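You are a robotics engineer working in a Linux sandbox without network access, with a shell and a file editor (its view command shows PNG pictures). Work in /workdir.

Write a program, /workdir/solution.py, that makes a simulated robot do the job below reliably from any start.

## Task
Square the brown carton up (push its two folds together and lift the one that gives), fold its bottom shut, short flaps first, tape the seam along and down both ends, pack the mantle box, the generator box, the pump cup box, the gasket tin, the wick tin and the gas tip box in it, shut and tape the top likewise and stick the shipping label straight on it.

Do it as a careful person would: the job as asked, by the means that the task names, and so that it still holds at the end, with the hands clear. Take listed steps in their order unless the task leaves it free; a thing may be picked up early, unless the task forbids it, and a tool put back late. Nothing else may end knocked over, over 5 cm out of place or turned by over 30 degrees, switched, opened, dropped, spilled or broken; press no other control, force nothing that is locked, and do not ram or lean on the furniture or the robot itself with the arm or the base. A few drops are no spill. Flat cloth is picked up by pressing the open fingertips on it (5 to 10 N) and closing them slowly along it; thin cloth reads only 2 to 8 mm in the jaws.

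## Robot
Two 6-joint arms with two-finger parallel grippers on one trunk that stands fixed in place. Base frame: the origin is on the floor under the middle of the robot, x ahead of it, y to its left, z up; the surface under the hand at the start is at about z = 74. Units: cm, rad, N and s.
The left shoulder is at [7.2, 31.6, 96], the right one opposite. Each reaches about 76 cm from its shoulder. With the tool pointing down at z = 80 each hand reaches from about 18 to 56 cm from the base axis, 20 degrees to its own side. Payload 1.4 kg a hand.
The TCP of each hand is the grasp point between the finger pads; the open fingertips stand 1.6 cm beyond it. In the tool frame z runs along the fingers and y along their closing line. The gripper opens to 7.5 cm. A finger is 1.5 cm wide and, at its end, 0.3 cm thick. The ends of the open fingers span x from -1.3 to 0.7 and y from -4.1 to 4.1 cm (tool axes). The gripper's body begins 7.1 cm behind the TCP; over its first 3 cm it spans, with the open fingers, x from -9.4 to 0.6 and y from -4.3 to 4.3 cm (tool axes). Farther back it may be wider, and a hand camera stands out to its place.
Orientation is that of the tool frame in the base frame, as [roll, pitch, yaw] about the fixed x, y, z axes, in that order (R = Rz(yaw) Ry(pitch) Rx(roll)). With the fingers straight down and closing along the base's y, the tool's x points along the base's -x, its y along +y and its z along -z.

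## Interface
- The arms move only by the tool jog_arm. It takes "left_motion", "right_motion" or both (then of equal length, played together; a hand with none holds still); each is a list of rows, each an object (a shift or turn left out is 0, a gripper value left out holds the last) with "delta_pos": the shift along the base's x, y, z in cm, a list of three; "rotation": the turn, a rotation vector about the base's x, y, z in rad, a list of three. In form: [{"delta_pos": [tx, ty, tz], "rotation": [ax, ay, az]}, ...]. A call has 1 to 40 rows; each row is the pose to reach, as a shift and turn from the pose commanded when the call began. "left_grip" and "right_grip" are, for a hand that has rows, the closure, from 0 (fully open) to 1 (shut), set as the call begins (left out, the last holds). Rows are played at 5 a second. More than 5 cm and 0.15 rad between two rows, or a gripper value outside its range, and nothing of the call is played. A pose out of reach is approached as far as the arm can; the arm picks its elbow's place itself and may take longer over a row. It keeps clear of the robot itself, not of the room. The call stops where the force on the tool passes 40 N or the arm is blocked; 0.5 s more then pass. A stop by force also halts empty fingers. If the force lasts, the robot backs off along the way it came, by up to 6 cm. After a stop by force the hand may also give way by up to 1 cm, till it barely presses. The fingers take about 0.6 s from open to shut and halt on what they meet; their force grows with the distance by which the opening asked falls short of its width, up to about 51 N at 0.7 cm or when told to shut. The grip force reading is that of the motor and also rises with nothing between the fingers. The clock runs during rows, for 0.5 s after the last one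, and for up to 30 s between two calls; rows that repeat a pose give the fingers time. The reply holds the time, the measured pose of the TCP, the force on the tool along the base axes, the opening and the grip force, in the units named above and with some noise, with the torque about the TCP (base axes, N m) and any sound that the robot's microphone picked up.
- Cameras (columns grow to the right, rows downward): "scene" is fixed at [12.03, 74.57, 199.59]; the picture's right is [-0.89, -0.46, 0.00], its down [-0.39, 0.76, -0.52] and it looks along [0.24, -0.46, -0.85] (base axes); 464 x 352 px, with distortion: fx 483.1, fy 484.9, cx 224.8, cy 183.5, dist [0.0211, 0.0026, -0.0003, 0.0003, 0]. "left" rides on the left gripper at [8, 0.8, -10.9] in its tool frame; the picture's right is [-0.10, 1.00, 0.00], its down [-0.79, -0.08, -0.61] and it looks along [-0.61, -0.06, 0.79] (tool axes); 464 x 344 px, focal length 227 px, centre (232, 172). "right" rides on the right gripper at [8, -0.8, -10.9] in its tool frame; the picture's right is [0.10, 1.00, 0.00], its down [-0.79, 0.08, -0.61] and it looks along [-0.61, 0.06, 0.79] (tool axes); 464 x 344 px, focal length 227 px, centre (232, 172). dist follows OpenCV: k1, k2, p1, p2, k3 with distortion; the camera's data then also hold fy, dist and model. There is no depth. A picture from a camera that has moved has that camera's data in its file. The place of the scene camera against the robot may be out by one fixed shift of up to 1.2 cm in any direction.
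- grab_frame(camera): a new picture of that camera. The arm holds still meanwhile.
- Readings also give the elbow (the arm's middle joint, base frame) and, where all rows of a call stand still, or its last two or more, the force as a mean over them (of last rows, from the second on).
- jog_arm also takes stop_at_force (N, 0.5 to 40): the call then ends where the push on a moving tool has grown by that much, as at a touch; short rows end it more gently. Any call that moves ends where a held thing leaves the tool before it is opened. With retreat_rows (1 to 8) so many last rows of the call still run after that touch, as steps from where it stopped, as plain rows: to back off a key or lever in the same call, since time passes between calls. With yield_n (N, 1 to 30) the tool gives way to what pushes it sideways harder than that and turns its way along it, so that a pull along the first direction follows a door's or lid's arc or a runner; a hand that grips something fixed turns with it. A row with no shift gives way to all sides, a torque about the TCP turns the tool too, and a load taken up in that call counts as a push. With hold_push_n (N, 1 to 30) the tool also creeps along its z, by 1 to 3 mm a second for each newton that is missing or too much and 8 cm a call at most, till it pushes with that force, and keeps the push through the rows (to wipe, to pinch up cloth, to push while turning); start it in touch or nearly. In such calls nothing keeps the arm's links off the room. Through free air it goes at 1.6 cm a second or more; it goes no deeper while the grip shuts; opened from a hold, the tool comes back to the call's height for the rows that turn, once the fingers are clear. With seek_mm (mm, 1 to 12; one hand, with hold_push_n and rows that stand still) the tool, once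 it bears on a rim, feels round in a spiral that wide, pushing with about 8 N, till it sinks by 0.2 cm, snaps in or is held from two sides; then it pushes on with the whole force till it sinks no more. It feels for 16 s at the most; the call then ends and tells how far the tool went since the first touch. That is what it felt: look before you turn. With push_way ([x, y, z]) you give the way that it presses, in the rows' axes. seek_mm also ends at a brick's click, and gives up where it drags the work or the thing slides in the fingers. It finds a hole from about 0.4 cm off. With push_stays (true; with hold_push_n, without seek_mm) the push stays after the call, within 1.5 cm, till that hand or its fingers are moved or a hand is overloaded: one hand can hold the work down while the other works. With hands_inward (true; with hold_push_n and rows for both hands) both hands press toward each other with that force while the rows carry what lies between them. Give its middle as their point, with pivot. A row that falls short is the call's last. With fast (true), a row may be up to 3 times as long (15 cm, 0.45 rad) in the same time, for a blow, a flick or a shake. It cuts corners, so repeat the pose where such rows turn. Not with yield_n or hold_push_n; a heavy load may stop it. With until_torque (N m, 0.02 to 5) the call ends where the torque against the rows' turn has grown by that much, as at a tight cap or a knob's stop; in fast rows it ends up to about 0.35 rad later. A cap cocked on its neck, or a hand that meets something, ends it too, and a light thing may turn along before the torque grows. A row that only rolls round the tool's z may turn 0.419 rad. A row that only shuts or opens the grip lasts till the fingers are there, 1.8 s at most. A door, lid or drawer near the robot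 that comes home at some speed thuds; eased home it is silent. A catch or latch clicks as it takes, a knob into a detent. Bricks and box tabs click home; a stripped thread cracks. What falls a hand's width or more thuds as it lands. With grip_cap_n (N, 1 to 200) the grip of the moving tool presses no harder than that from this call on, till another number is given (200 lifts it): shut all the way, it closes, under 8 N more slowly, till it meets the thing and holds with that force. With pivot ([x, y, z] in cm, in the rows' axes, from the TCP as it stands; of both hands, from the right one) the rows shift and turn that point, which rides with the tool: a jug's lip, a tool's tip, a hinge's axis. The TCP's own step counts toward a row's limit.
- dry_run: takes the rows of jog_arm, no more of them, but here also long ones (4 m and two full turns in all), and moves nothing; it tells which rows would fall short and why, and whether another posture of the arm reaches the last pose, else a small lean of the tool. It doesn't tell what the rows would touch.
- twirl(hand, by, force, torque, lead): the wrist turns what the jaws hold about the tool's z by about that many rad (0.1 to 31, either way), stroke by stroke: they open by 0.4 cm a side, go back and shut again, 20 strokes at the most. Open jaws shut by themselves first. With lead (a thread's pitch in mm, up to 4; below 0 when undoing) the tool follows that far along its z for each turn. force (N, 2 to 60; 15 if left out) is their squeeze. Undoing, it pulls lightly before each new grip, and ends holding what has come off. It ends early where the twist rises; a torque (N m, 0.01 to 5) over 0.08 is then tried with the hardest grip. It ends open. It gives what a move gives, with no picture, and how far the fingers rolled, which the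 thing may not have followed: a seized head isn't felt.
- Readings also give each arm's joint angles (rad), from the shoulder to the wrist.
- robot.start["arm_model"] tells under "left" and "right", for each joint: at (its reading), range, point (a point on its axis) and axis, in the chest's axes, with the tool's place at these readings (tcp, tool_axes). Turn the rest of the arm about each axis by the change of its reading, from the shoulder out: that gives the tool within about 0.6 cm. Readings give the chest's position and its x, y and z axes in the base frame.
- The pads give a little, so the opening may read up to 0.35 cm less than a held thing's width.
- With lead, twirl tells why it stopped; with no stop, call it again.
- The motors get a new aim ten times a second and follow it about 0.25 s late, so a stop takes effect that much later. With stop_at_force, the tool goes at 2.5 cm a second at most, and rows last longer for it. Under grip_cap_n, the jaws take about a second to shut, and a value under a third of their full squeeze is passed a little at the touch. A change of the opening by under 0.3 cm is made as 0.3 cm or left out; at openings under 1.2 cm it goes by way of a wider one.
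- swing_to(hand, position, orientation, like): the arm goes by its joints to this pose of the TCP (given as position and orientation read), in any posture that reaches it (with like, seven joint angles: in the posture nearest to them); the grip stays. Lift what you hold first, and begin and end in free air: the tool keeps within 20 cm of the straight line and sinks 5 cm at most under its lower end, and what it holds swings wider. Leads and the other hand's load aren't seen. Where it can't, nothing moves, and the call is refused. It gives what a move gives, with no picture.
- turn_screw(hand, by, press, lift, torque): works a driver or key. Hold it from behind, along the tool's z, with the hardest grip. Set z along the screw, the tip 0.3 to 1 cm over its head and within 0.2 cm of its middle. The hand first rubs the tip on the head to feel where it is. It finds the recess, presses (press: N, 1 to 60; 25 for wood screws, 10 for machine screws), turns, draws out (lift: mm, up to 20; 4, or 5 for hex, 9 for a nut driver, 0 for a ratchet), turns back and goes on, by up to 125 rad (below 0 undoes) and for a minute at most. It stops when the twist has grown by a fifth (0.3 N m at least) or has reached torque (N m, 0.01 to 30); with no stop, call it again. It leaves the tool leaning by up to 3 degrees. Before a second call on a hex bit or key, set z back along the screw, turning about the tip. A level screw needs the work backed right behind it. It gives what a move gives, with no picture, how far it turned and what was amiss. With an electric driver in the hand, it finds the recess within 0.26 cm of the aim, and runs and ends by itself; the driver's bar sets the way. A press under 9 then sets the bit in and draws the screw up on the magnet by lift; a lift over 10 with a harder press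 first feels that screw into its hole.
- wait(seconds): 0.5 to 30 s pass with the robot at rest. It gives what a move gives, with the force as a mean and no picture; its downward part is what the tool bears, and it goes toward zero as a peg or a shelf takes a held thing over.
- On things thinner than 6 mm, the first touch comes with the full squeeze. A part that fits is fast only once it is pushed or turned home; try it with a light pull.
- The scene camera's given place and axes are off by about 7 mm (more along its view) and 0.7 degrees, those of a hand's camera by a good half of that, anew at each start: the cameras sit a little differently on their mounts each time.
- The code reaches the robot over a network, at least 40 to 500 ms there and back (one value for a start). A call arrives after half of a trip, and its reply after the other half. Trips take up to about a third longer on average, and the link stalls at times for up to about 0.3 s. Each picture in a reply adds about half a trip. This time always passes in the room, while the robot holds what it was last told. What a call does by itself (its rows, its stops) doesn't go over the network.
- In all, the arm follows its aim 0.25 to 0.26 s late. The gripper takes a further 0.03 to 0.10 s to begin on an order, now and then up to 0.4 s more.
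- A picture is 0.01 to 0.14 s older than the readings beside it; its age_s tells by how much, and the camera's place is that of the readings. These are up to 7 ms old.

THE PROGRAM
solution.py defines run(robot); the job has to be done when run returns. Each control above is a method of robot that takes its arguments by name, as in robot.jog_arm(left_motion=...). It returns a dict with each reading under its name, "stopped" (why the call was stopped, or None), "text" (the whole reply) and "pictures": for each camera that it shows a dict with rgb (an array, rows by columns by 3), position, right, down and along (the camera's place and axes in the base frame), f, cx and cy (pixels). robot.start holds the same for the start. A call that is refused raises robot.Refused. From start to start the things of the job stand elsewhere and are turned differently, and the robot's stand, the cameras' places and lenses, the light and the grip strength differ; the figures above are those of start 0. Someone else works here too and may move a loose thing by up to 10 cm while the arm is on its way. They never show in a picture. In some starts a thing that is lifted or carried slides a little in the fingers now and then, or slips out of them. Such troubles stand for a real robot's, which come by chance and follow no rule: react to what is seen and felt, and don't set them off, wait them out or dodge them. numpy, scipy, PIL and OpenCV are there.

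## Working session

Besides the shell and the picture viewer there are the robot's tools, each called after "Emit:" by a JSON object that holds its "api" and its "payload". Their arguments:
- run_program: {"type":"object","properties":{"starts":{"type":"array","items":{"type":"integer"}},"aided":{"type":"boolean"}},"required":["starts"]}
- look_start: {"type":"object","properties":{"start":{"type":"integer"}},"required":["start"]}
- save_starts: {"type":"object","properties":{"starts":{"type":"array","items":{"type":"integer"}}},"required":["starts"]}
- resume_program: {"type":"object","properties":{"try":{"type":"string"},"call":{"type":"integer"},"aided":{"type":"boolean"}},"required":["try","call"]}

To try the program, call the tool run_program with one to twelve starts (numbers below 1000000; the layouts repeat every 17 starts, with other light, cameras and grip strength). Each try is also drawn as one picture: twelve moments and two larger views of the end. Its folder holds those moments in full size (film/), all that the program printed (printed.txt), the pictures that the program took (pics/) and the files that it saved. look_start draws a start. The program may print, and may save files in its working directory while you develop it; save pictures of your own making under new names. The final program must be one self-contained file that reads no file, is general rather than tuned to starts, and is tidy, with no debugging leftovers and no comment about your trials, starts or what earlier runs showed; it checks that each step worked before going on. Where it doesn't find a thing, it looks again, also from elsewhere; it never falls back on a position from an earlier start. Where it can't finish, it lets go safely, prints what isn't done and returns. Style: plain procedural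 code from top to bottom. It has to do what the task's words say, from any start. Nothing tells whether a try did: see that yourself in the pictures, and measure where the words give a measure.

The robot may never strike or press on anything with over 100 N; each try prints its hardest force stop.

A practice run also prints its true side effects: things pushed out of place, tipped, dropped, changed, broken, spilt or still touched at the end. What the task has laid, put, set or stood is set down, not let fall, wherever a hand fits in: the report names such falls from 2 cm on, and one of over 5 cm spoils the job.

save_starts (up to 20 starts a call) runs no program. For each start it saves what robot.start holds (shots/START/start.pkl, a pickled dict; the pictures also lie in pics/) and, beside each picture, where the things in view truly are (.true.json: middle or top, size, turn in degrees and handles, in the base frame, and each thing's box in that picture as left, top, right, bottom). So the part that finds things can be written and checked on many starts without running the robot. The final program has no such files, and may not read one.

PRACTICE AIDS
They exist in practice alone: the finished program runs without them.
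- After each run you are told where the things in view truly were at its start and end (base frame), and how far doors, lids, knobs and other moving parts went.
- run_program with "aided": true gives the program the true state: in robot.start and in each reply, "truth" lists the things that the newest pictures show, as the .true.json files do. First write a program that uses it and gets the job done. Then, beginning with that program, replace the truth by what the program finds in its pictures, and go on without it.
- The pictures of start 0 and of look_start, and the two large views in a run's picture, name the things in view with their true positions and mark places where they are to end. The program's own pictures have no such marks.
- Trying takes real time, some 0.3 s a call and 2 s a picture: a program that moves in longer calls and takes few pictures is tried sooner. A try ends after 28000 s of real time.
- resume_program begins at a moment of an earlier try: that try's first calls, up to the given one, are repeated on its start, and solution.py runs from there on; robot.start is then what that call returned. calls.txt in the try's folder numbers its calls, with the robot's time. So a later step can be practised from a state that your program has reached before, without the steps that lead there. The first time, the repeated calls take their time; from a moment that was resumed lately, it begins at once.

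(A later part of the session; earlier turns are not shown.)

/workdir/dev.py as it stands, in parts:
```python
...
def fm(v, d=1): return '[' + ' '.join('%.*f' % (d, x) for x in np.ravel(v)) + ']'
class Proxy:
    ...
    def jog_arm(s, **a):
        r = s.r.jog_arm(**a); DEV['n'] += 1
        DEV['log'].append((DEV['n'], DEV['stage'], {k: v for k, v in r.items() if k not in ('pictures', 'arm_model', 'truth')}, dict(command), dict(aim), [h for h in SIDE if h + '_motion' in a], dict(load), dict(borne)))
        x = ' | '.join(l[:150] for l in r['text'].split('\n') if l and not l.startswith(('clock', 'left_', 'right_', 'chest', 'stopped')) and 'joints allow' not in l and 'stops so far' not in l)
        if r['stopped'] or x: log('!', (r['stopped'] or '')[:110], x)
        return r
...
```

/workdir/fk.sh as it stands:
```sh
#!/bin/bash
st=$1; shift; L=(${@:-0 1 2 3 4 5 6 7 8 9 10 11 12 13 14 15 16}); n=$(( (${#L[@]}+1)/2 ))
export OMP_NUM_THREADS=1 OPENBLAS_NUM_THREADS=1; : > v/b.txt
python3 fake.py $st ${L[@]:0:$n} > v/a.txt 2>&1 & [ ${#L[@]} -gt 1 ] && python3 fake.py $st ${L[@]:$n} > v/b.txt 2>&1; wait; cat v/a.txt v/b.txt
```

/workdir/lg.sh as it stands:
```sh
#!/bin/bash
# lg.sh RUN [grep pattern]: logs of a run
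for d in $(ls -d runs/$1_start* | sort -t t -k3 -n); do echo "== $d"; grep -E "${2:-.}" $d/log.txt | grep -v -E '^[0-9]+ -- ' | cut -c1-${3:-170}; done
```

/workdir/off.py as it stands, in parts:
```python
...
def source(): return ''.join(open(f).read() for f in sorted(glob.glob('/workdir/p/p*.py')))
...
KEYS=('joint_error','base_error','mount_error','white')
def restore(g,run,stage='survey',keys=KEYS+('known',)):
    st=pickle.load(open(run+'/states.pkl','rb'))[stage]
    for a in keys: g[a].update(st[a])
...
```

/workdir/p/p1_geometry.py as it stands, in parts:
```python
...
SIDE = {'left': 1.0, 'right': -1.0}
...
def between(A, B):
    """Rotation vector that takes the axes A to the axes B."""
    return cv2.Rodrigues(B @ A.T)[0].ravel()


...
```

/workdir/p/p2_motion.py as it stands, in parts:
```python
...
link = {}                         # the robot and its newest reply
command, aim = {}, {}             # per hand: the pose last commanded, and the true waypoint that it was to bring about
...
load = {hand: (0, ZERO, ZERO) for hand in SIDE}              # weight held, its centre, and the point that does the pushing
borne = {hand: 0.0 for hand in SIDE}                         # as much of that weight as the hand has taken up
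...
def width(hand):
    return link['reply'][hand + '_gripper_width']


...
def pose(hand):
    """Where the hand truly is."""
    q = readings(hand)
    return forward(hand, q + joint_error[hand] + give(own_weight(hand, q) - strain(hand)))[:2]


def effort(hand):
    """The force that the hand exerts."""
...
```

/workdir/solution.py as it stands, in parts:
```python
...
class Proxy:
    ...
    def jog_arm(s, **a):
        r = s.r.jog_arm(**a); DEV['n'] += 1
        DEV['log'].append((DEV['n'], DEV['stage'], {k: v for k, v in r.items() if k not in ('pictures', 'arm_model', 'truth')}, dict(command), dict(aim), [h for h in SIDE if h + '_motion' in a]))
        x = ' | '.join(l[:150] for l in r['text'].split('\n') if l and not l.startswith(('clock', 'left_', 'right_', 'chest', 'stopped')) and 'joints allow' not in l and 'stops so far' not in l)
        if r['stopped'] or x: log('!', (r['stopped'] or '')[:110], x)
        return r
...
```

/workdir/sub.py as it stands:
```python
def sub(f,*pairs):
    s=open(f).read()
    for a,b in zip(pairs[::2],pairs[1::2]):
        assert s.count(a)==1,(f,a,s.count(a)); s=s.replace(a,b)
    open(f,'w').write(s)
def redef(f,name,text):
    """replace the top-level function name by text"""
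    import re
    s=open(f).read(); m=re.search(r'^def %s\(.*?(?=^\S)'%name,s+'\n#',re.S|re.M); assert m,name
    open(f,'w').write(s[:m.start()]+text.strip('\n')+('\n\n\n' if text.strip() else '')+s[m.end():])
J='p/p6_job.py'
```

```bash
cd /workdir && ./lg.sh 116
```

```text
== runs/116_start1
39 flat [51.1 2.4 1.9] 0.41 true [51.6 2.6 2.0]
48 peek hook_flap [51.3 17.8] [-85 -88 -1 0 0 -11] z77.7 w0.27
57 peek square_up [nan nan] [nan -61 -2 0 0 -2] znan w0.27
60 peek stand_up [53.5 -11.0] [1 -64 -2 0 0 -20] z86.8 w0.27
69 carton [43.9 -7.9] [3 4 1 -3 1 -6] 0.05 true [53.0 -11.9] [4 -65 -1 0 0 -7] z86.4
69 DONE
== runs/116_start5
39 flat [32.5 -9.1 -12.3] 0.48 true [32.6 -9.1 -13.0]
47 flat [49.9 -8.8 -0.2] 0.47 true [50.2 -8.9 0.0]
55 flat [49.9 -8.8 -0.2] 0.47 true [50.2 -8.9 0.0]
63 flat [49.9 -8.8 1.6] 0.48 true [50.2 -8.9 1.0]
71 flat [50.0 -8.8 1.4] 0.48 true [50.3 -8.9 1.0]
80 peek hook_flap [50.5 6.3] [-87 -88 nan 0 0 -11] z77.4 w0.29
89 peek square_up [nan nan] [nan 11 nan 0 0 -4] znan w0.25
92 peek stand_up [46.3 -6.2] [1 -19 -1 0 0 -6] z87.0 w0.25
101 carton [42.2 -5.7] [5 4 -1 -1 -2 -6] 0.28 true [42.2 -5.9] [5 3 -1 -0 -0 -5] z86.6
101 DONE
== runs/116_start10
== runs/116_start12
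39 flat [51.2 9.2 29.3] 0.43 true [51.8 9.1 29.0]
47 flat [51.9 8.1 4.3] 0.44 true [52.4 8.3 4.0]
55 flat [51.8 8.1 3.2] 0.44 true [52.3 8.3 3.0]
64 peek hook_flap [51.6 23.6] [-83 -88 nan -0 0 -12] z77.5 w0.28
73 peek square_up [nan nan] [nan -64 -2 -0 0 -2] znan w0.28
76 peek stand_up [51.5 -9.2] [1 -68 -2 -0 0 -21] z87.2 w0.25
85 carton [42.1 -6.0] [4 2 -2 -3 1 -3] 0.04 true [51.5 -9.4] [4 -68 -1 -0 0 -7] z86.3
85 DONEgrep: runs/116_start10/log.txt: No such file or directory
```

```bash
cd /workdir; ls runs/116_start1/film runs/116_start12/film; sed -n 40,62p runs/116_start1/calls.txt | cut -c1-120
cat > rows.py <<'EOF'
"""rows.py RUN first last [l|r]: true pose, error against the aim and effort after each call"""
from off import *
import sys
exec(source()); g=globals(); run=sys.argv[1]; restore(g,run,keys=KEYS)
for n,st,r,cmd,a,H,*ld in pickle.load(open(run+'/dev.pkl','rb'))['log']:
    if int(sys.argv[2])<=n<=int(sys.argv[3]):
        link['reply']=r; command.update(cmd); o=[]
        if ld: load.update(ld[0]); borne.update(ld[1])
        for h in H:
            if len(sys.argv)>4 and h[0]!=sys.argv[4]: continue
            p,R=pose(h); o.append('%s%s e%s a%s F%s/%s w%.2f'%(h[0],fm(p),fm(p-a[h][0]),fm(np.degrees(between(a[h][1],R)),0),fm(effort(h),0),fm(a[h][2],0),width(h)))
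        if o: print(n,'%.0fs'%r['clock'],*o,(r['stopped'] or '')[:30])
EOF
python3 - <<'EOF'
from sub import *
sub('dev.py',"[h for h in SIDE if h + '_motion' in a]))","[h for h in SIDE if h + '_motion' in a], dict(load), dict(borne)))")
EOF
python3 rows.py runs/116_start1 40 57; python3 rows.py runs/116_start5 48 89
```

```text
runs/116_start1/film:
00_0s.png
01_13s.png
02_23s.png
03_37s.png
04_51s.png
05_65s.png
06_84s.png
07_100s.png
08_111s.png
09_124s.png
10_138s.png
11_148s.png

runs/116_start12/film:
00_0s.png
01_18s.png
02_29s.png
03_50s.png
04_72s.png
05_85s.png
06_102s.png
07_116s.png
08_132s.png
09_153s.png
10_166s.png
11_190s.png
40 61.2 s jog_arm
41 65.2 s jog_arm
42 69.1 s jog_arm
43 72.4 s jog_arm
44 75.8 s jog_arm
45 77.3 s jog_arm
46 81.5 s jog_arm
47 84.0 s jog_arm
48 84.4 s grab_frame
49 86.8 s jog_arm
50 89.1 s jog_arm
51 91.3 s jog_arm
52 93.6 s jog_arm
53 100.0 s jog_arm
54 103.0 s jog_arm
55 107.9 s jog_arm
56 111.0 s jog_arm
57 111.5 s grab_frame
58 120.6 s jog_arm
59 123.3 s jog_arm
60 123.7 s grab_frame
61 128.4 s jog_arm
62 130.6 s jog_arm
40 61s l[52.0 15.2 84.5] e[-0.4 0.3 -0.5] a[-4 3 3] F[-29 -5 -61]/[0 0 0] w0.00 r[37.7 -7.2 87.5] e[-1.6 -2.1 0.3] a[-6 -4 0] F[136 -6 -190]/[0 0 0] w7.50 
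41 65s l[52.4 1.9 77.5] e[-0.4 -1.0 -0.5] a[0 1 1] F[-23 52 55]/[0 0 0] w0.00 r[38.0 -5.5 79.9] e[-0.3 -0.3 -0.8] a[-1 0 0] F[-6 -7 -9]/[0 0 0] w7.50 
42 69s l[52.8 2.9 75.9] e[0.0 -0.0 0.1] a[0 0 0] F[-1 2 1]/[0 0 -12] w0.00 r[38.3 -5.4 78.4] e[-0.1 -0.2 1.1] a[0 -3 -2] F[-0 -1 -8]/[0 0 0] w7.48 
43 72s r[40.8 -5.1 78.6] e[-0.5 -0.0 0.0] a[-1 0 1] F[-20 -1 16]/[0 0 0] w7.50 
44 76s r[43.0 -5.5 79.0] e[-0.5 -0.5 -0.5] a[-2 1 0] F[-10 1 11]/[4 0 1] w7.50 
45 77s r[42.4 -5.3 78.8] e[-0.3 -0.3 -0.5] a[-1 1 -0] F[12 1 -4]/[0 0 0] w7.50 
46 82s l[52.6 15.6 86.3] e[0.2 0.7 1.2] a[-1 -1 -0] F[25 -48 -67]/[0 0 0] w0.00 
47 84s r[42.0 -5.3 83.6] e[0.1 -0.3 0.6] a[-0 -1 -0] F[12 2 -8]/[0 0 0] w0.27 
49 87s l[50.6 24.5 87.3] e[0.2 1.4 0.4] a[5 -1 0] F[11 -36 -27]/[0 0 0] w0.00 
50 89s l[50.1 22.6 77.0] e[-0.3 -0.1 -0.8] a[-0 1 0] F[-19 3 50]/[0 0 0] w0.00 
51 91s l[50.9 20.8 77.9] e[0.3 1.1 0.0] a[2 -1 1] F[2 -1 -9]/[0 0 0] w0.00 
52 94s l[50.8 20.6 77.7] e[0.3 0.5 -0.1] a[1 -1 0] F[-2 -0 3]/[-4 -11 2] w0.00 r[42.1 -5.2 82.7] e[-0.3 -0.3 -0.2] a[-0 0 -0] F[-2 -1 -1]/[4 11 -2] w0.27 
53 100s l[51.1 12.9 75.4] e[1.5 3.9 -0.3] a[5 -1 5] F[-5 1 -29]/[-1 -1 2] w0.00 r[40.5 -5.6 89.9] e[-0.4 -3.3 -0.4] a[0 -0 -9] F[52 20 -37]/[1 1 -8] w0.27 
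54 103s l[49.0 27.4 90.7] e[-0.1 1.4 1.0] a[0 -2 -0] F[48 -73 -99]/[0 0 0] w0.00 
55 108s r[40.2 5.0 83.6] e[-0.3 -3.1 -2.5] a[-3 1 -8] F[38 17 16]/[0 0 -6] w0.27 
56 111s r[40.6 -3.4 90.0] e[-0.2 -1.1 -0.4] a[-3 0 0] F[-27 -5 -32]/[0 0 0] w0.27 
48 90s l[49.4 4.9 80.1] e[0.1 0.5 -1.4] a[1 1 5] F[-16 9 54]/[0 0 0] w0.00 r[48.9 -22.4 80.0] e[-0.3 -0.5 -1.4] a[-2 1 -4] F[-24 4 87]/[0 0 0] w0.00 
49 92s l[49.3 4.3 77.6] e[-0.1 -0.1 -0.0] a[-0 0 -0] F[-3 4 10]/[0 0 0] w0.00 r[49.3 -21.8 77.5] e[0.0 0.0 -0.2] a[0 0 -0] F[-4 -1 12]/[0 0 0] w0.00 
50 94s l[49.3 4.4 76.4] e[-0.0 0.0 -0.1] a[-0 -0 0] F[-1 1 1]/[0 0 -7] w0.00 r[49.1 -21.9 76.6] e[-0.1 -0.0 0.1] a[-0 0 -0] F[-0 -0 1]/[0 0 -7] w0.00 
51 96s l[49.4 4.3 76.4] e[-1.0 -0.0 -0.1] a[0 2 -0] F[3 -2 -15]/[0 0 -7] w0.00 r[49.4 -21.8 76.9] e[-1.1 0.1 0.4] a[-0 3 0] F[3 1 -18]/[0 0 -7] w0.00 
52 99s l[50.5 4.1 82.9] e[0.1 -0.2 0.4] a[-1 -0 -0] F[7 -5 -28]/[0 0 0] w0.00 r[50.6 -21.8 82.9] e[0.1 0.1 0.5] a[1 -0 -0] F[7 2 -31]/[0 0 0] w0.00 
53 103s l[43.0 0.9 100.2] e[-0.6 -0.3 0.9] a[-1 -1 -5] F[14 -6 -28]/[0 0 0] w7.49 r[43.8 -18.8 100.4] e[-0.4 0.6 1.2] a[2 -2 4] F[19 0 -48]/[0 0 0] w7.49 
56 107s l[49.4 4.9 80.1] e[0.1 0.6 -1.4] a[1 1 5] F[-16 9 53]/[0 0 0] w0.00 r[49.2 -22.5 80.0] e[-0.1 -0.6 -1.4] a[-2 1 -4] F[-25 5 85]/[0 0 0] w0.00 
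57 108s l[49.3 4.2 77.7] e[-0.1 -0.1 -0.0] a[-1 0 -0] F[-3 3 10]/[0 0 0] w0.00 r[49.3 -21.9 77.5] e[0.0 -0.1 -0.2] a[0 -0 0] F[-4 -1 13]/[0 0 0] w0.00 
58 111s l[49.3 4.3 76.3] e[-0.1 0.0 -0.2] a[-0 0 -0] F[-1 1 2]/[0 0 -7] w0.00 r[49.2 -22.0 76.6] e[-0.1 -0.1 0.2] a[-0 0 -0] F[-1 -0 1]/[0 0 -7] w0.00 
59 113s l[49.5 4.3 76.4] e[-1.0 -0.1 -0.1] a[0 2 -0] F[3 -2 -15]/[0 0 -7] w0.00 r[49.5 -21.9 76.9] e[-1.0 -0.0 0.4] a[-0 3 -0] F[3 1 -17]/[0 0 -7] w0.00 
60 116s l[50.5 4.1 82.9] e[0.0 -0.2 0.5] a[-1 -0 -0] F[7 -5 -28]/[0 0 0] w0.00 r[50.6 -21.8 82.8] e[0.1 0.0 0.4] a[0 -0 0] F[8 2 -31]/[0 0 0] w0.00 
61 120s l[43.1 0.8 100.6] e[-0.4 -0.4 1.4] a[-1 -2 -5] F[14 -6 -28]/[0 0 0] w7.49 r[43.8 -19.0 100.4] e[-0.4 0.4 1.2] a[2 -1 4] F[19 0 -49]/[0 0 0] w7.49 
64 124s l[49.3 4.9 80.0] e[0.1 0.6 -1.5] a[1 1 5] F[-17 9 55]/[0 0 0] w0.00 r[49.4 -22.5 79.9] e[-0.2 -0.6 -1.6] a[-2 0 -4] F[-25 5 85]/[0 0 0] w0.00 
65 126s l[49.1 4.3 77.5] e[-0.1 -0.1 -0.2] a[-0 0 -0] F[-3 4 11]/[0 0 0] w0.00 r[49.4 -21.9 77.5] e[-0.2 -0.1 -0.2] a[0 -0 -0] F[-5 -1 14]/[0 0 0] w0.00 
66 129s l[49.1 4.4 76.2] e[-0.1 0.0 -0.2] a[-0 0 0] F[-1 1 1]/[0 0 -7] w0.00 r[49.4 -21.8 76.7] e[-0.1 -0.0 0.2] a[-0 0 0] F[-1 -0 1]/[0 0 -7] w0.00 
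67 131s l[49.3 4.3 76.4] e[-1.3 -0.0 -0.1] a[0 2 -1] F[3 -2 -17]/[0 0 -7] w0.00 r[49.7 -21.8 76.9] e[-0.6 0.0 0.5] a[-0 2 0] F[3 1 -15]/[0 0 -7] w0.00 
68 133s l[50.5 4.1 82.8] e[-0.1 -0.3 0.3] a[-1 0 -0] F[6 -5 -27]/[0 0 0] w0.00 r[50.4 -21.8 82.9] e[0.1 0.0 0.5] a[0 -0 -0] F[7 2 -31]/[0 0 0] w0.00 
69 137s l[42.9 0.8 100.4] e[-0.6 -0.4 1.2] a[-1 -1 -5] F[13 -6 -26]/[0 0 0] w7.49 r[43.8 -18.8 100.4] e[-0.4 0.5 1.2] a[2 -1 4] F[20 1 -50]/[0 0 0] w7.49 
72 142s l[50.7 4.3 84.1] e[-0.8 0.6 -0.9] a[-4 5 3] F[-21 -6 -74]/[0 0 0] w0.00 r[36.3 -17.9 87.4] e[-1.9 -1.7 0.2] a[-6 -3 1] F[405 7 -348]/[0 0 0] w7.49 
73 145s l[51.3 -9.2 77.3] e[-0.4 -0.9 -0.8] a[0 0 0] F[-20 53 51]/[0 0 0] w0.00 r[36.5 -16.7 79.6] e[-0.7 -0.5 -1.1] a[-1 2 -0] F[3 -7 -24]/[0 0 0] w7.49 
74 149s l[51.7 -8.3 75.6] e[-0.1 0.0 -0.2] a[0 0 -0] F[-1 2 1]/[0 0 -12] w0.00 r[37.2 -16.3 78.3] e[0.0 -0.1 1.0] a[0 -2 -1] F[-2 -2 -10]/[0 0 0] w7.45 
75 152s r[39.9 -16.3 79.1] e[-0.3 -0.2 0.5] a[-0 -0 0] F[-33 1 28]/[0 0 0] w7.49 
76 156s r[42.0 -16.7 79.0] e[-0.5 -0.7 -0.4] a[-2 2 -0] F[-23 1 21]/[4 0 1] w7.49 
77 157s r[41.3 -16.6 78.8] e[-0.4 -0.5 -0.5] a[-1 1 -1] F[17 1 -8]/[0 0 0] w7.49 
78 161s l[51.5 4.3 86.5] e[0.1 0.6 1.5] a[-2 -1 -1] F[22 -50 -63]/[0 0 0] w0.00 
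79 163s r[40.9 -16.2 83.8] e[0.0 -0.1 0.8] a[-0 -1 -0] F[26 2 -13]/[0 0 0] w0.29 
81 166s l[49.8 13.3 87.1] e[0.3 1.2 0.3] a[5 -1 0] F[17 -40 -42]/[0 0 0] w0.00 
82 168s l[49.1 11.8 77.0] e[-0.4 0.2 -0.8] a[0 1 -0] F[-22 8 49]/[0 0 0] w0.00 
83 170s l[49.9 9.5 77.8] e[0.3 0.9 -0.0] a[2 -0 1] F[4 -2 -11]/[0 0 0] w0.00 
84 172s l[49.8 9.2 77.7] e[0.2 0.0 -0.1] a[0 -1 -0] F[-2 0 2]/[-4 -11 2] w0.00 r[41.0 -15.9 82.8] e[-0.3 0.1 -0.1] a[-0 0 0] F[-1 -1 -2]/[4 11 -2] w0.29 
85 179s l[48.5 10.0 75.4] e[0.2 0.9 -0.3] a[-1 -0 1] F[10 -39 -89]/[-1 -1 2] w0.00 r[38.7 -2.7 90.4] e[-0.8 -0.6 0.1] a[0 -1 -4] F[135 33 -25]/[1 1 -8] w0.29 
86 182s l[47.8 27.4 90.9] e[-0.1 1.4 1.3] a[0 -2 -0] F[62 -82 -104]/[0 0 0] w0.00 
87 186s r[38.9 8.8 86.6] e[-0.3 0.5 0.5] a[1 -1 -1] F[31 13 18]/[0 0 -6] w0.29 
88 190s r[39.5 -3.1 90.8] e[0.0 -1.0 0.5] a[-1 -1 -1] F[-23 -2 -37]/[0 0 0] w0.25 
```

View /workdir/runs/116_start1/film.png

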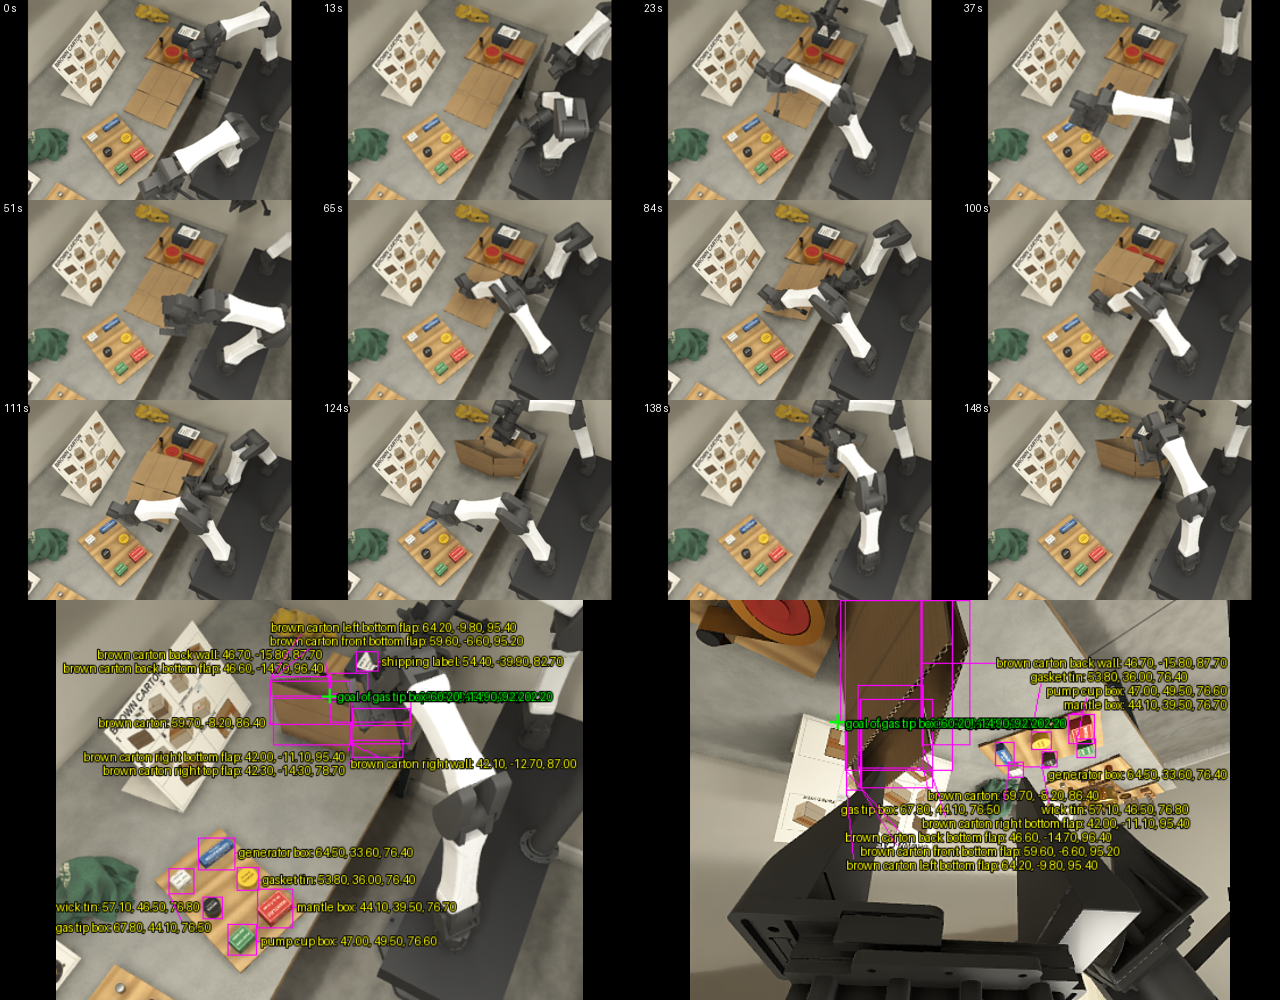

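```bash
cd /workdir && ls && wc -l p/*.py && cat p/p1*.py p/p2*.py
```

```text
__pycache__
an1.py
an10.py
an11.py
an12.py
an13.py
an14.py
an15.py
an16.py
an17.py
an18.py
an2.py
an3.py
an4.py
an5.py
an6.py
an7.py
an8.py
an9.py
build.py
c0.py
c1.py
c2.py
c3.py
c4.py
c5.py
d1.py
dev.py
dry2.pkl
e1.png
e1.py
e10.py
e11.py
e12.py
e13.py
e14.py
e15.py
e16.py
e17.py
e2.png
e2.py
e20.py
e3.py
e30.png
e4.py
e45.png
e5.py
e6.py
e60.png
e7.py
e8.py
e9.py
extra.py
fake.py
fake_extra.py
fk.sh
h.png
h0.png
h1.png
j_cal.py
job.py
job_a.py
job_b.py
kin.py
lay.py
lg.py
lg.sh
lib0.py
lib1.py
lib2.py
mk.py
mk.sh
mont.py
mosaic.py
off.py
ov.py
p
par.sh
pics
rows.py
runs
shots
solution.py
start0
sub.py
t.py
t0.png
t1.png
t2.png
t2.py
t3.png
v
warp.py
  203 p/p1_geometry.py
  155 p/p2_motion.py
  160 p/p3_views.py
  171 p/p4_fit.py
   73 p/p5_things.py
  209 p/p6_job.py
  971 total
"""Set up a flat carton, tape its bottom, pack the order, tape its top and label it.

Lengths are in cm, forces in N, angles in degrees (joint angles in rad). A pose is a point and a matrix whose
columns are the tool's axes; a waypoint is a pose, optionally with the force that the hand is to exert there.
"""
import math

import cv2
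import numpy as np

X, Y, Z = np.eye(3)
ZERO = np.zeros(3)
SIDE = {'left': 1.0, 'right': -1.0}
TABLE = 74.0
BOARD = 75.2                      # top of the two boards
HALF_LENGTH, HALF_WIDTH, HEIGHT = 11.0, 7.5, 10.1      # inside of the carton
FLAP, CARD = 7.5, 0.35


class Trouble(Exception):
    """A step did not work."""


# ---------------------------------------------------------------- geometry

def vec(*values):
    return np.array(values, float)


def unit(v):
    return v / np.linalg.norm(v)


def level(v):
    return v * (1, 1, 0)


def sin(degrees):
    return math.sin(math.radians(degrees))


def cos(degrees):
    return math.cos(math.radians(degrees))


def cross(a, b):
    return vec(a[1] * b[2] - a[2] * b[1], a[2] * b[0] - a[0] * b[2], a[0] * b[1] - a[1] * b[0])


def rotation(vector):
    return cv2.Rodrigues(np.asarray(vector, float))[0]


def turn(axis, degrees):
    return rotation(unit(axis) * math.radians(degrees))


def between(A, B):
    """Rotation vector that takes the axes A to the axes B."""
    return cv2.Rodrigues(B @ A.T)[0].ravel()


def tool(z, x):
    """Axes with the given z, and with x as near to the given one as can be."""
    z = unit(z)
    x = unit(x - z * (x @ z))
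    return np.array([x, cross(z, x), z]).T


def tilted(toward, degrees):
    """Straight down, leant toward a level direction."""
    return toward * sin(degrees) - Z * cos(degrees)


def direction(degrees):
    return vec(cos(degrees), sin(degrees), 0)


def heading(v):
    return math.degrees(math.atan2(v[1], v[0]))


def wrapped(angle, period=360):
    return (angle + period / 2) % period - period / 2


# ---------------------------------------------------------------- the arms

LOW = vec(-2.58, -1.536, 0.27, -1.536, 0.035, -2.06)
HIGH = vec(3.02, 2.06, 3.054, 1.536, 3.107, 2.06)
UPPER_ARM, FOREARM, FOREARM_ANGLE = 26.4, math.hypot(24.5, 6), math.atan2(6, 24.5)
FLANGE = np.array([-Z, Y, X]).T
STIFFNESS = vec(80, 80, 80, 10, 10, 10)                      # of the motors, N m / rad
FRICTION = vec(4.5, 13, 9, 5, 5, 7) / 1000                   # lag that it causes, rad
FLEX = np.radians([0.06, 0.06, 0.05, 0.25, 0.75, 0.65])      # give behind the encoders, rad / N m
PLAY = np.radians([0, 0.06, 0.02, 0.16, 0.15, 0.06])
LINK_WEIGHTS = vec(14.4, 9.6, 4.6, 3.9, 7.4)
HAND_CAPSULES = np.array([[4.01, -6.49, -3.39, -8.55, 5.74, -0.46, 0.21], [-4.43, 0.57, -7.07, -2.34, 0.46, -16.74, 0.73],
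                          [3.52, 1.25, -8.02, 11.33, 0.02, -11.65, 0.6], [-6, -10.24, -11.95, -0.4, 7.65, -9.77, 0.85],
                          [1.47, -1.59, 7.25, -6.7, -4.31, -4.29, 0.54], [-10.36, -5.82, -10.33, -13.29, 4.26, -13.87, 0.59]])

joint_error = {hand: np.zeros(6) for hand in SIDE}           # true angle less its reading, found by calibrate()
base_error = {hand: ZERO for hand in SIDE}                   # shift of the whole arm, likewise
mount_error = {hand: np.zeros(6) for hand in SIDE}           # shift and turn of the hand's camera, likewise


def shoulder(hand):
    return vec(6, 30 * SIDE[hand], 96) + base_error[hand]


def outward(hand, p):
    return unit(level(p - shoulder(hand)))


def forward(hand, q):
    """TCP, tool axes, and a point on and the axis of each joint."""
    s = SIDE[hand]
    chain = [(shoulder(hand), -s * Z, q[0]), (2 * X, Y, q[1]), (UPPER_ARM * Z, Y, q[2] - math.pi / 2),
             (vec(24.5, 0, 6), Y, q[3]), (7.4 * X, s * Z, q[4] - math.pi / 2), (ZERO, -s * X, q[5])]
    p, R, points, axes = ZERO, np.eye(3), [], []
    for offset, axis, angle in chain:
        p = p + R @ offset
        points.append(p)
        axes.append(R @ axis)
        R = R @ rotation(axis * angle)
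    return p + R @ vec(16.63, 0, -4.4), R @ FLANGE, np.array(points), np.array(axes)


def inverse(hand, p, R):
    """Joint angles for a pose; the elbow's goes on below its limit where the pose is too far."""
    s = SIDE[hand]
    d = p - 16.63 * R[:, 2] - 4.4 * R[:, 0] - shoulder(hand)
    swing = math.atan2(d[1], d[0])
    M = rotation(-swing * Z) @ R @ FLANGE.T
    pitch = math.atan2(-M[2, 0], M[0, 0])
    r, z = math.hypot(d[0], d[1]) - 2 - 7.4 * math.cos(pitch), d[2] + 7.4 * math.sin(pitch)
    c = (r * r + z * z - UPPER_ARM ** 2 - FOREARM ** 2) / (2 * UPPER_ARM * FOREARM)
    bend = math.acos(max(c, -1)) if c < 1 else 3 * (1 - c)
    lift = math.atan2(r, z) - math.atan2(FOREARM * math.sin(bend), UPPER_ARM + FOREARM * math.cos(bend))
    elbow = bend + FOREARM_ANGLE
    return vec(-s * swing, lift, elbow, wrapped(pitch - lift - elbow + math.pi / 2, 2 * math.pi),
               math.pi / 2 + s * math.asin(min(1, max(-1, M[1, 0]))), -s * math.atan2(-M[1, 2], M[1, 1]))


def jacobian(hand, q):
    """Joint torques per unit of force (N) and torque (N m) at the TCP."""
    p, _, points, axes = forward(hand, q)
    return np.hstack([np.cross(axes, p - points) / 100, axes])


def own_weight(hand, q):
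    """Joint torques from the arm's weight."""
    p, R, points, axes = forward(hand, q)
    centres = np.vstack([(points[1:4] + points[2:5]) / 2, points[4], p + R @ vec(-3.5, 0, -10)])
    moments = (centres - points[:, None]) * (np.triu(np.ones((6, 5)), -1) * LINK_WEIGHTS)[..., None]
    return (axes * np.cross(moments.sum(1), -Z)).sum(1) / 100


def give(torques):
    return FLEX * torques + PLAY * np.tanh(torques / 0.05)


def stand_room(hand, q):
    """How far the camera and the wrist stay off the robot's stand, beyond what the controller insists on."""
    p, R, points, _ = forward(hand, q)
    parts = np.vstack([p + R @ vec(8, 0, -10.9), points[3:5]]) - base_error[hand]
    return (np.hypot(np.maximum(parts[:, 0] - 14.7, 0), np.maximum(parts[:, 2] - 85, 0)) - (4.3, 6.3, 5.4)).min()


def margin(hand, p, R, *_):
    """How far a pose stays inside the joints' ranges and off the robot's stand, in rad or tens of cm."""
    q = inverse(hand, p, R)
    read = q - joint_error[hand]
    joints = np.minimum(np.minimum(q, read) - LOW, HIGH - np.maximum(q, read))
    joints[2] *= 0.25 if joints[2] > 0 else 1
    return min(joints.min(), stand_room(hand, read) / 10)


def lean(hand, p, R, wanted=0.09):
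    """The axes R, leant away from the shoulder by as little as it takes to reach p."""
    options = [turn(cross(outward(hand, p), Z), angle) @ R for angle in range(0, 62, 2)]
    for A in options:
        if margin(hand, p, A) > wanted:
            return A
    return max(options, key=lambda A: margin(hand, p, A))


def clearance(poses):
    """Room between the two arms, at commanded poses, beyond what the controller insists on."""
    parts = []
    for hand, (p, R, *_) in poses.items():
        p, joints = p - base_error[hand], forward(hand, inverse(hand, p, R))[2] - base_error[hand]
        mirror = vec(1, SIDE[hand], 1)
        parts.append((np.vstack([p + HAND_CAPSULES[:, :3] * mirror @ R.T, joints[1:4]]),
                      np.vstack([p + HAND_CAPSULES[:, 3:6] * mirror @ R.T, joints[2:5]]),
                      np.r_[HAND_CAPSULES[:, 6], 5.72, 4.06, 2.71]))
    (a, b, r1), (c, d, r2) = parts
    u, v, w = (b - a)[:, None], d - c, a[:, None] - c
    uu, uv, vv, uw, vw = ((m * n).sum(-1) for m, n in ((u, u), (u, v), (v, v), (u, w), (v, w)))
    s = np.clip((uv * vw - vv * uw) / (uu * vv - uv * uv + 1e-9), 0, 1)
    t = np.clip((uv * s + vw) / vv, 0, 1)
    s = np.clip((uv * t - uw) / uu, 0, 1)
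    return (np.linalg.norm(w + s[..., None] * u - t[..., None] * v, axis=-1) - r1[:, None] - r2).min()


# ---------------------------------------------------------------- moving

OPEN = 7.5
TIP = vec(-0.3, 0, 1.55)          # end of the shut fingers, in the tool's axes
link = {}                         # the robot and its newest reply
command, aim = {}, {}             # per hand: the pose last commanded, and the true waypoint that it was to bring about
lag, bias = {}, {}                # per hand: joint angles added to commands against friction and what else is missed
load = {hand: (0, ZERO, ZERO) for hand in SIDE}              # weight held, its centre, and the point that does the pushing
borne = {hand: 0.0 for hand in SIDE}                         # as much of that weight as the hand has taken up


def readings(hand):
    return np.delete(link['reply'][hand + '_joint angles'], 2)


def width(hand):
    return link['reply'][hand + '_gripper_width']


def torques(hand, q, R, force):
    """What the joints give to exert a force and bear the load."""
    _, centre, tip = load[hand]
    weight = borne[hand] * Z
    return jacobian(hand, q) @ np.r_[force + weight, (cross(R @ centre, weight) + cross(R @ tip, force)) / 100]


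def strain(hand):
    """Joint torques as the motors' lag behind their command shows them."""
    behind = inverse(hand, *command[hand]) - readings(hand)
    return STIFFNESS * (behind - np.clip(behind, -0.7 * FRICTION, 0.7 * FRICTION))


def pose(hand):
    """Where the hand truly is."""
    q = readings(hand)
    return forward(hand, q + joint_error[hand] + give(own_weight(hand, q) - strain(hand)))[:2]


def effort(hand):
    """The force that the hand exerts."""
    q = readings(hand)
    R = forward(hand, q)[1]
    idle = torques(hand, q, R, ZERO)
    J = np.array([torques(hand, q, R, axis) - idle for axis in np.eye(3)]).T
    doubt = STIFFNESS * FRICTION
    return np.linalg.lstsq(J / doubt[:, None], (strain(hand) - idle) / doubt, rcond=None)[0]


def restart(hand):
    """Take the hand's present pose as its command, as the robot does after a stop."""
    command[hand] = forward(hand, readings(hand))[:2]
    aim[hand] = pose(hand) + (ZERO,)
    lag[hand], bias[hand], borne[hand] = np.zeros(6), np.zeros(6), 0.0


def blend(a, b, part):
    """The pose or waypoint that lies a part of the way from a to b."""
    return (a[0] + part * (b[0] - a[0]), rotation(part * between(a[1], b[1])) @ a[1],
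            *[f + part * (g - f) for f, g in zip(a[2:], b[2:])])


def divide(start, goals, shift, angle):
    """Steps from start through the goals (each a pose or waypoint per hand), none longer than given."""
    steps = []
    for goal in goals:
        count = math.ceil(max(1e-6, *[max(np.linalg.norm(b[0] - a[0]) / shift, np.linalg.norm(between(a[1], b[1])) / angle,
                                          *[np.linalg.norm(g - f) / 1.8 for f, g in zip(a[2:], b[2:])])
                                      for a, b in ((start[hand], goal[hand]) for hand in goal)]))
        steps += [{hand: blend(start[hand], goal[hand], k / count) for hand in goal} for k in range(1, count + 1)]
        start = goal
    return steps


def command_for(hand, waypoint):
    """The pose to command next so that the soft arm truly comes to the waypoint."""
    p, R, force = waypoint
    q = inverse(hand, p, R)
    lag[hand] = np.clip(lag[hand] + 4 * (q - inverse(hand, *aim[hand][:2])), -FRICTION, FRICTION)
    borne[hand] += np.clip(load[hand][0] - borne[hand], -0.7, 0.7)
    aim[hand] = waypoint
    given = torques(hand, q, R, force)
    q = q - joint_error[hand] - give(own_weight(hand, q) - given) + given / STIFFNESS + lag[hand] + bias[hand]
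    return forward(hand, np.clip(q, LOW + 0.005, HIGH - 0.005))[:2]


def move(paths, step=2.6, angle=0.08, jaws=None, hold=0, **options):
    """Take one hand or both through as many waypoints each. Tells whether they got through without a stop."""
    goals = [{hand: (*w, ZERO)[:3] for hand, w in zip(paths, ways)} for ways in zip(*paths.values())]
    steps = divide(aim, goals, step, angle)
    if min(margin(hand, *w) for one in steps for hand, w in one.items()) < -0.12:
        raise Trouble('a pose is out of reach')
    poses = [{hand: command_for(hand, w) for hand, w in one.items()} for one in steps + steps[-1:] * hold]
    poses = divide(command, poses, 4.8, 0.145)
    for first in range(0, len(poses), 40):
        call = dict(options, **{hand + '_grip': float(1 - opening / OPEN) for hand, opening in (jaws or {}).items()})
        for hand in paths:
            p, R = command[hand]
            call[hand + '_motion'] = [{'delta_pos': (one[hand][0] - p).tolist(), 'rotation': between(R, one[hand][1]).tolist()}
                                      for one in poses[first:first + 40]]
        reply = link['reply'] = link['robot'].jog_arm(**call)
        command.update(poses[first:first + 40][-1])
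        if reply['stopped'] or 'out of reach' in reply['text']:
            for hand in SIDE if reply['stopped'] else paths:
                restart(hand)
            return False
    return True


def go(hand, *waypoints, jaws=None, **options):
    return move({hand: waypoints}, jaws=None if jaws is None else {hand: jaws}, **options)


def grip(hand, opening, hold=3, **options):
    return go(hand, aim[hand], jaws=opening, hold=hold, **options)


def settle(hand, tolerance=0.12):
    """In free air, correct what the hand has fallen short of its aim."""
    for _ in range(2):
        p, R = pose(hand)
        if np.linalg.norm(p - aim[hand][0]) < tolerance:
            return
        miss = inverse(hand, *aim[hand][:2]) - inverse(hand, p, R)
        push = np.where(np.abs(miss) > 0.002, np.sign(miss) * FRICTION, lag[hand])
        bias[hand] = bias[hand] + np.where(push * lag[hand] > 0, miss, 0)
        lag[hand] = push
        go(hand, aim[hand], hold=1)


def tipped(p, R, force=ZERO):
    """The waypoint that puts the fingertips, or the middle between them, at p."""
    return p - R @ TIP, R, force


def leaning(hand, p, R, force=ZERO):
    """The same, with the axes leant as far as reaching there takes."""
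    return tipped(p, lean(hand, p - R @ TIP, R), force)


def both(*stages, **options):
    """Move both hands; each stage is a function that gives a hand's waypoint."""
    return move({hand: [stage(hand) for stage in stages] for hand in SIDE}, **options)


def by_joints(hand, *poses, count=6):
    """Waypoints from the first of the poses through the others, evenly spaced in the joints."""
    angles = [inverse(hand, *one[:2]) for one in poses]
    return [forward(hand, a + (b - a) * k / count)[:2] for a, b in zip(angles, angles[1:]) for k in range(1, count + 1)]


def swing(goals, **options):
    """Move hands quickly by their joints; goals holds as many poses for each."""
    return move({hand: by_joints(hand, aim[hand], *poses) for hand, poses in goals.items()}, step=3.5, angle=0.12, **options)
```

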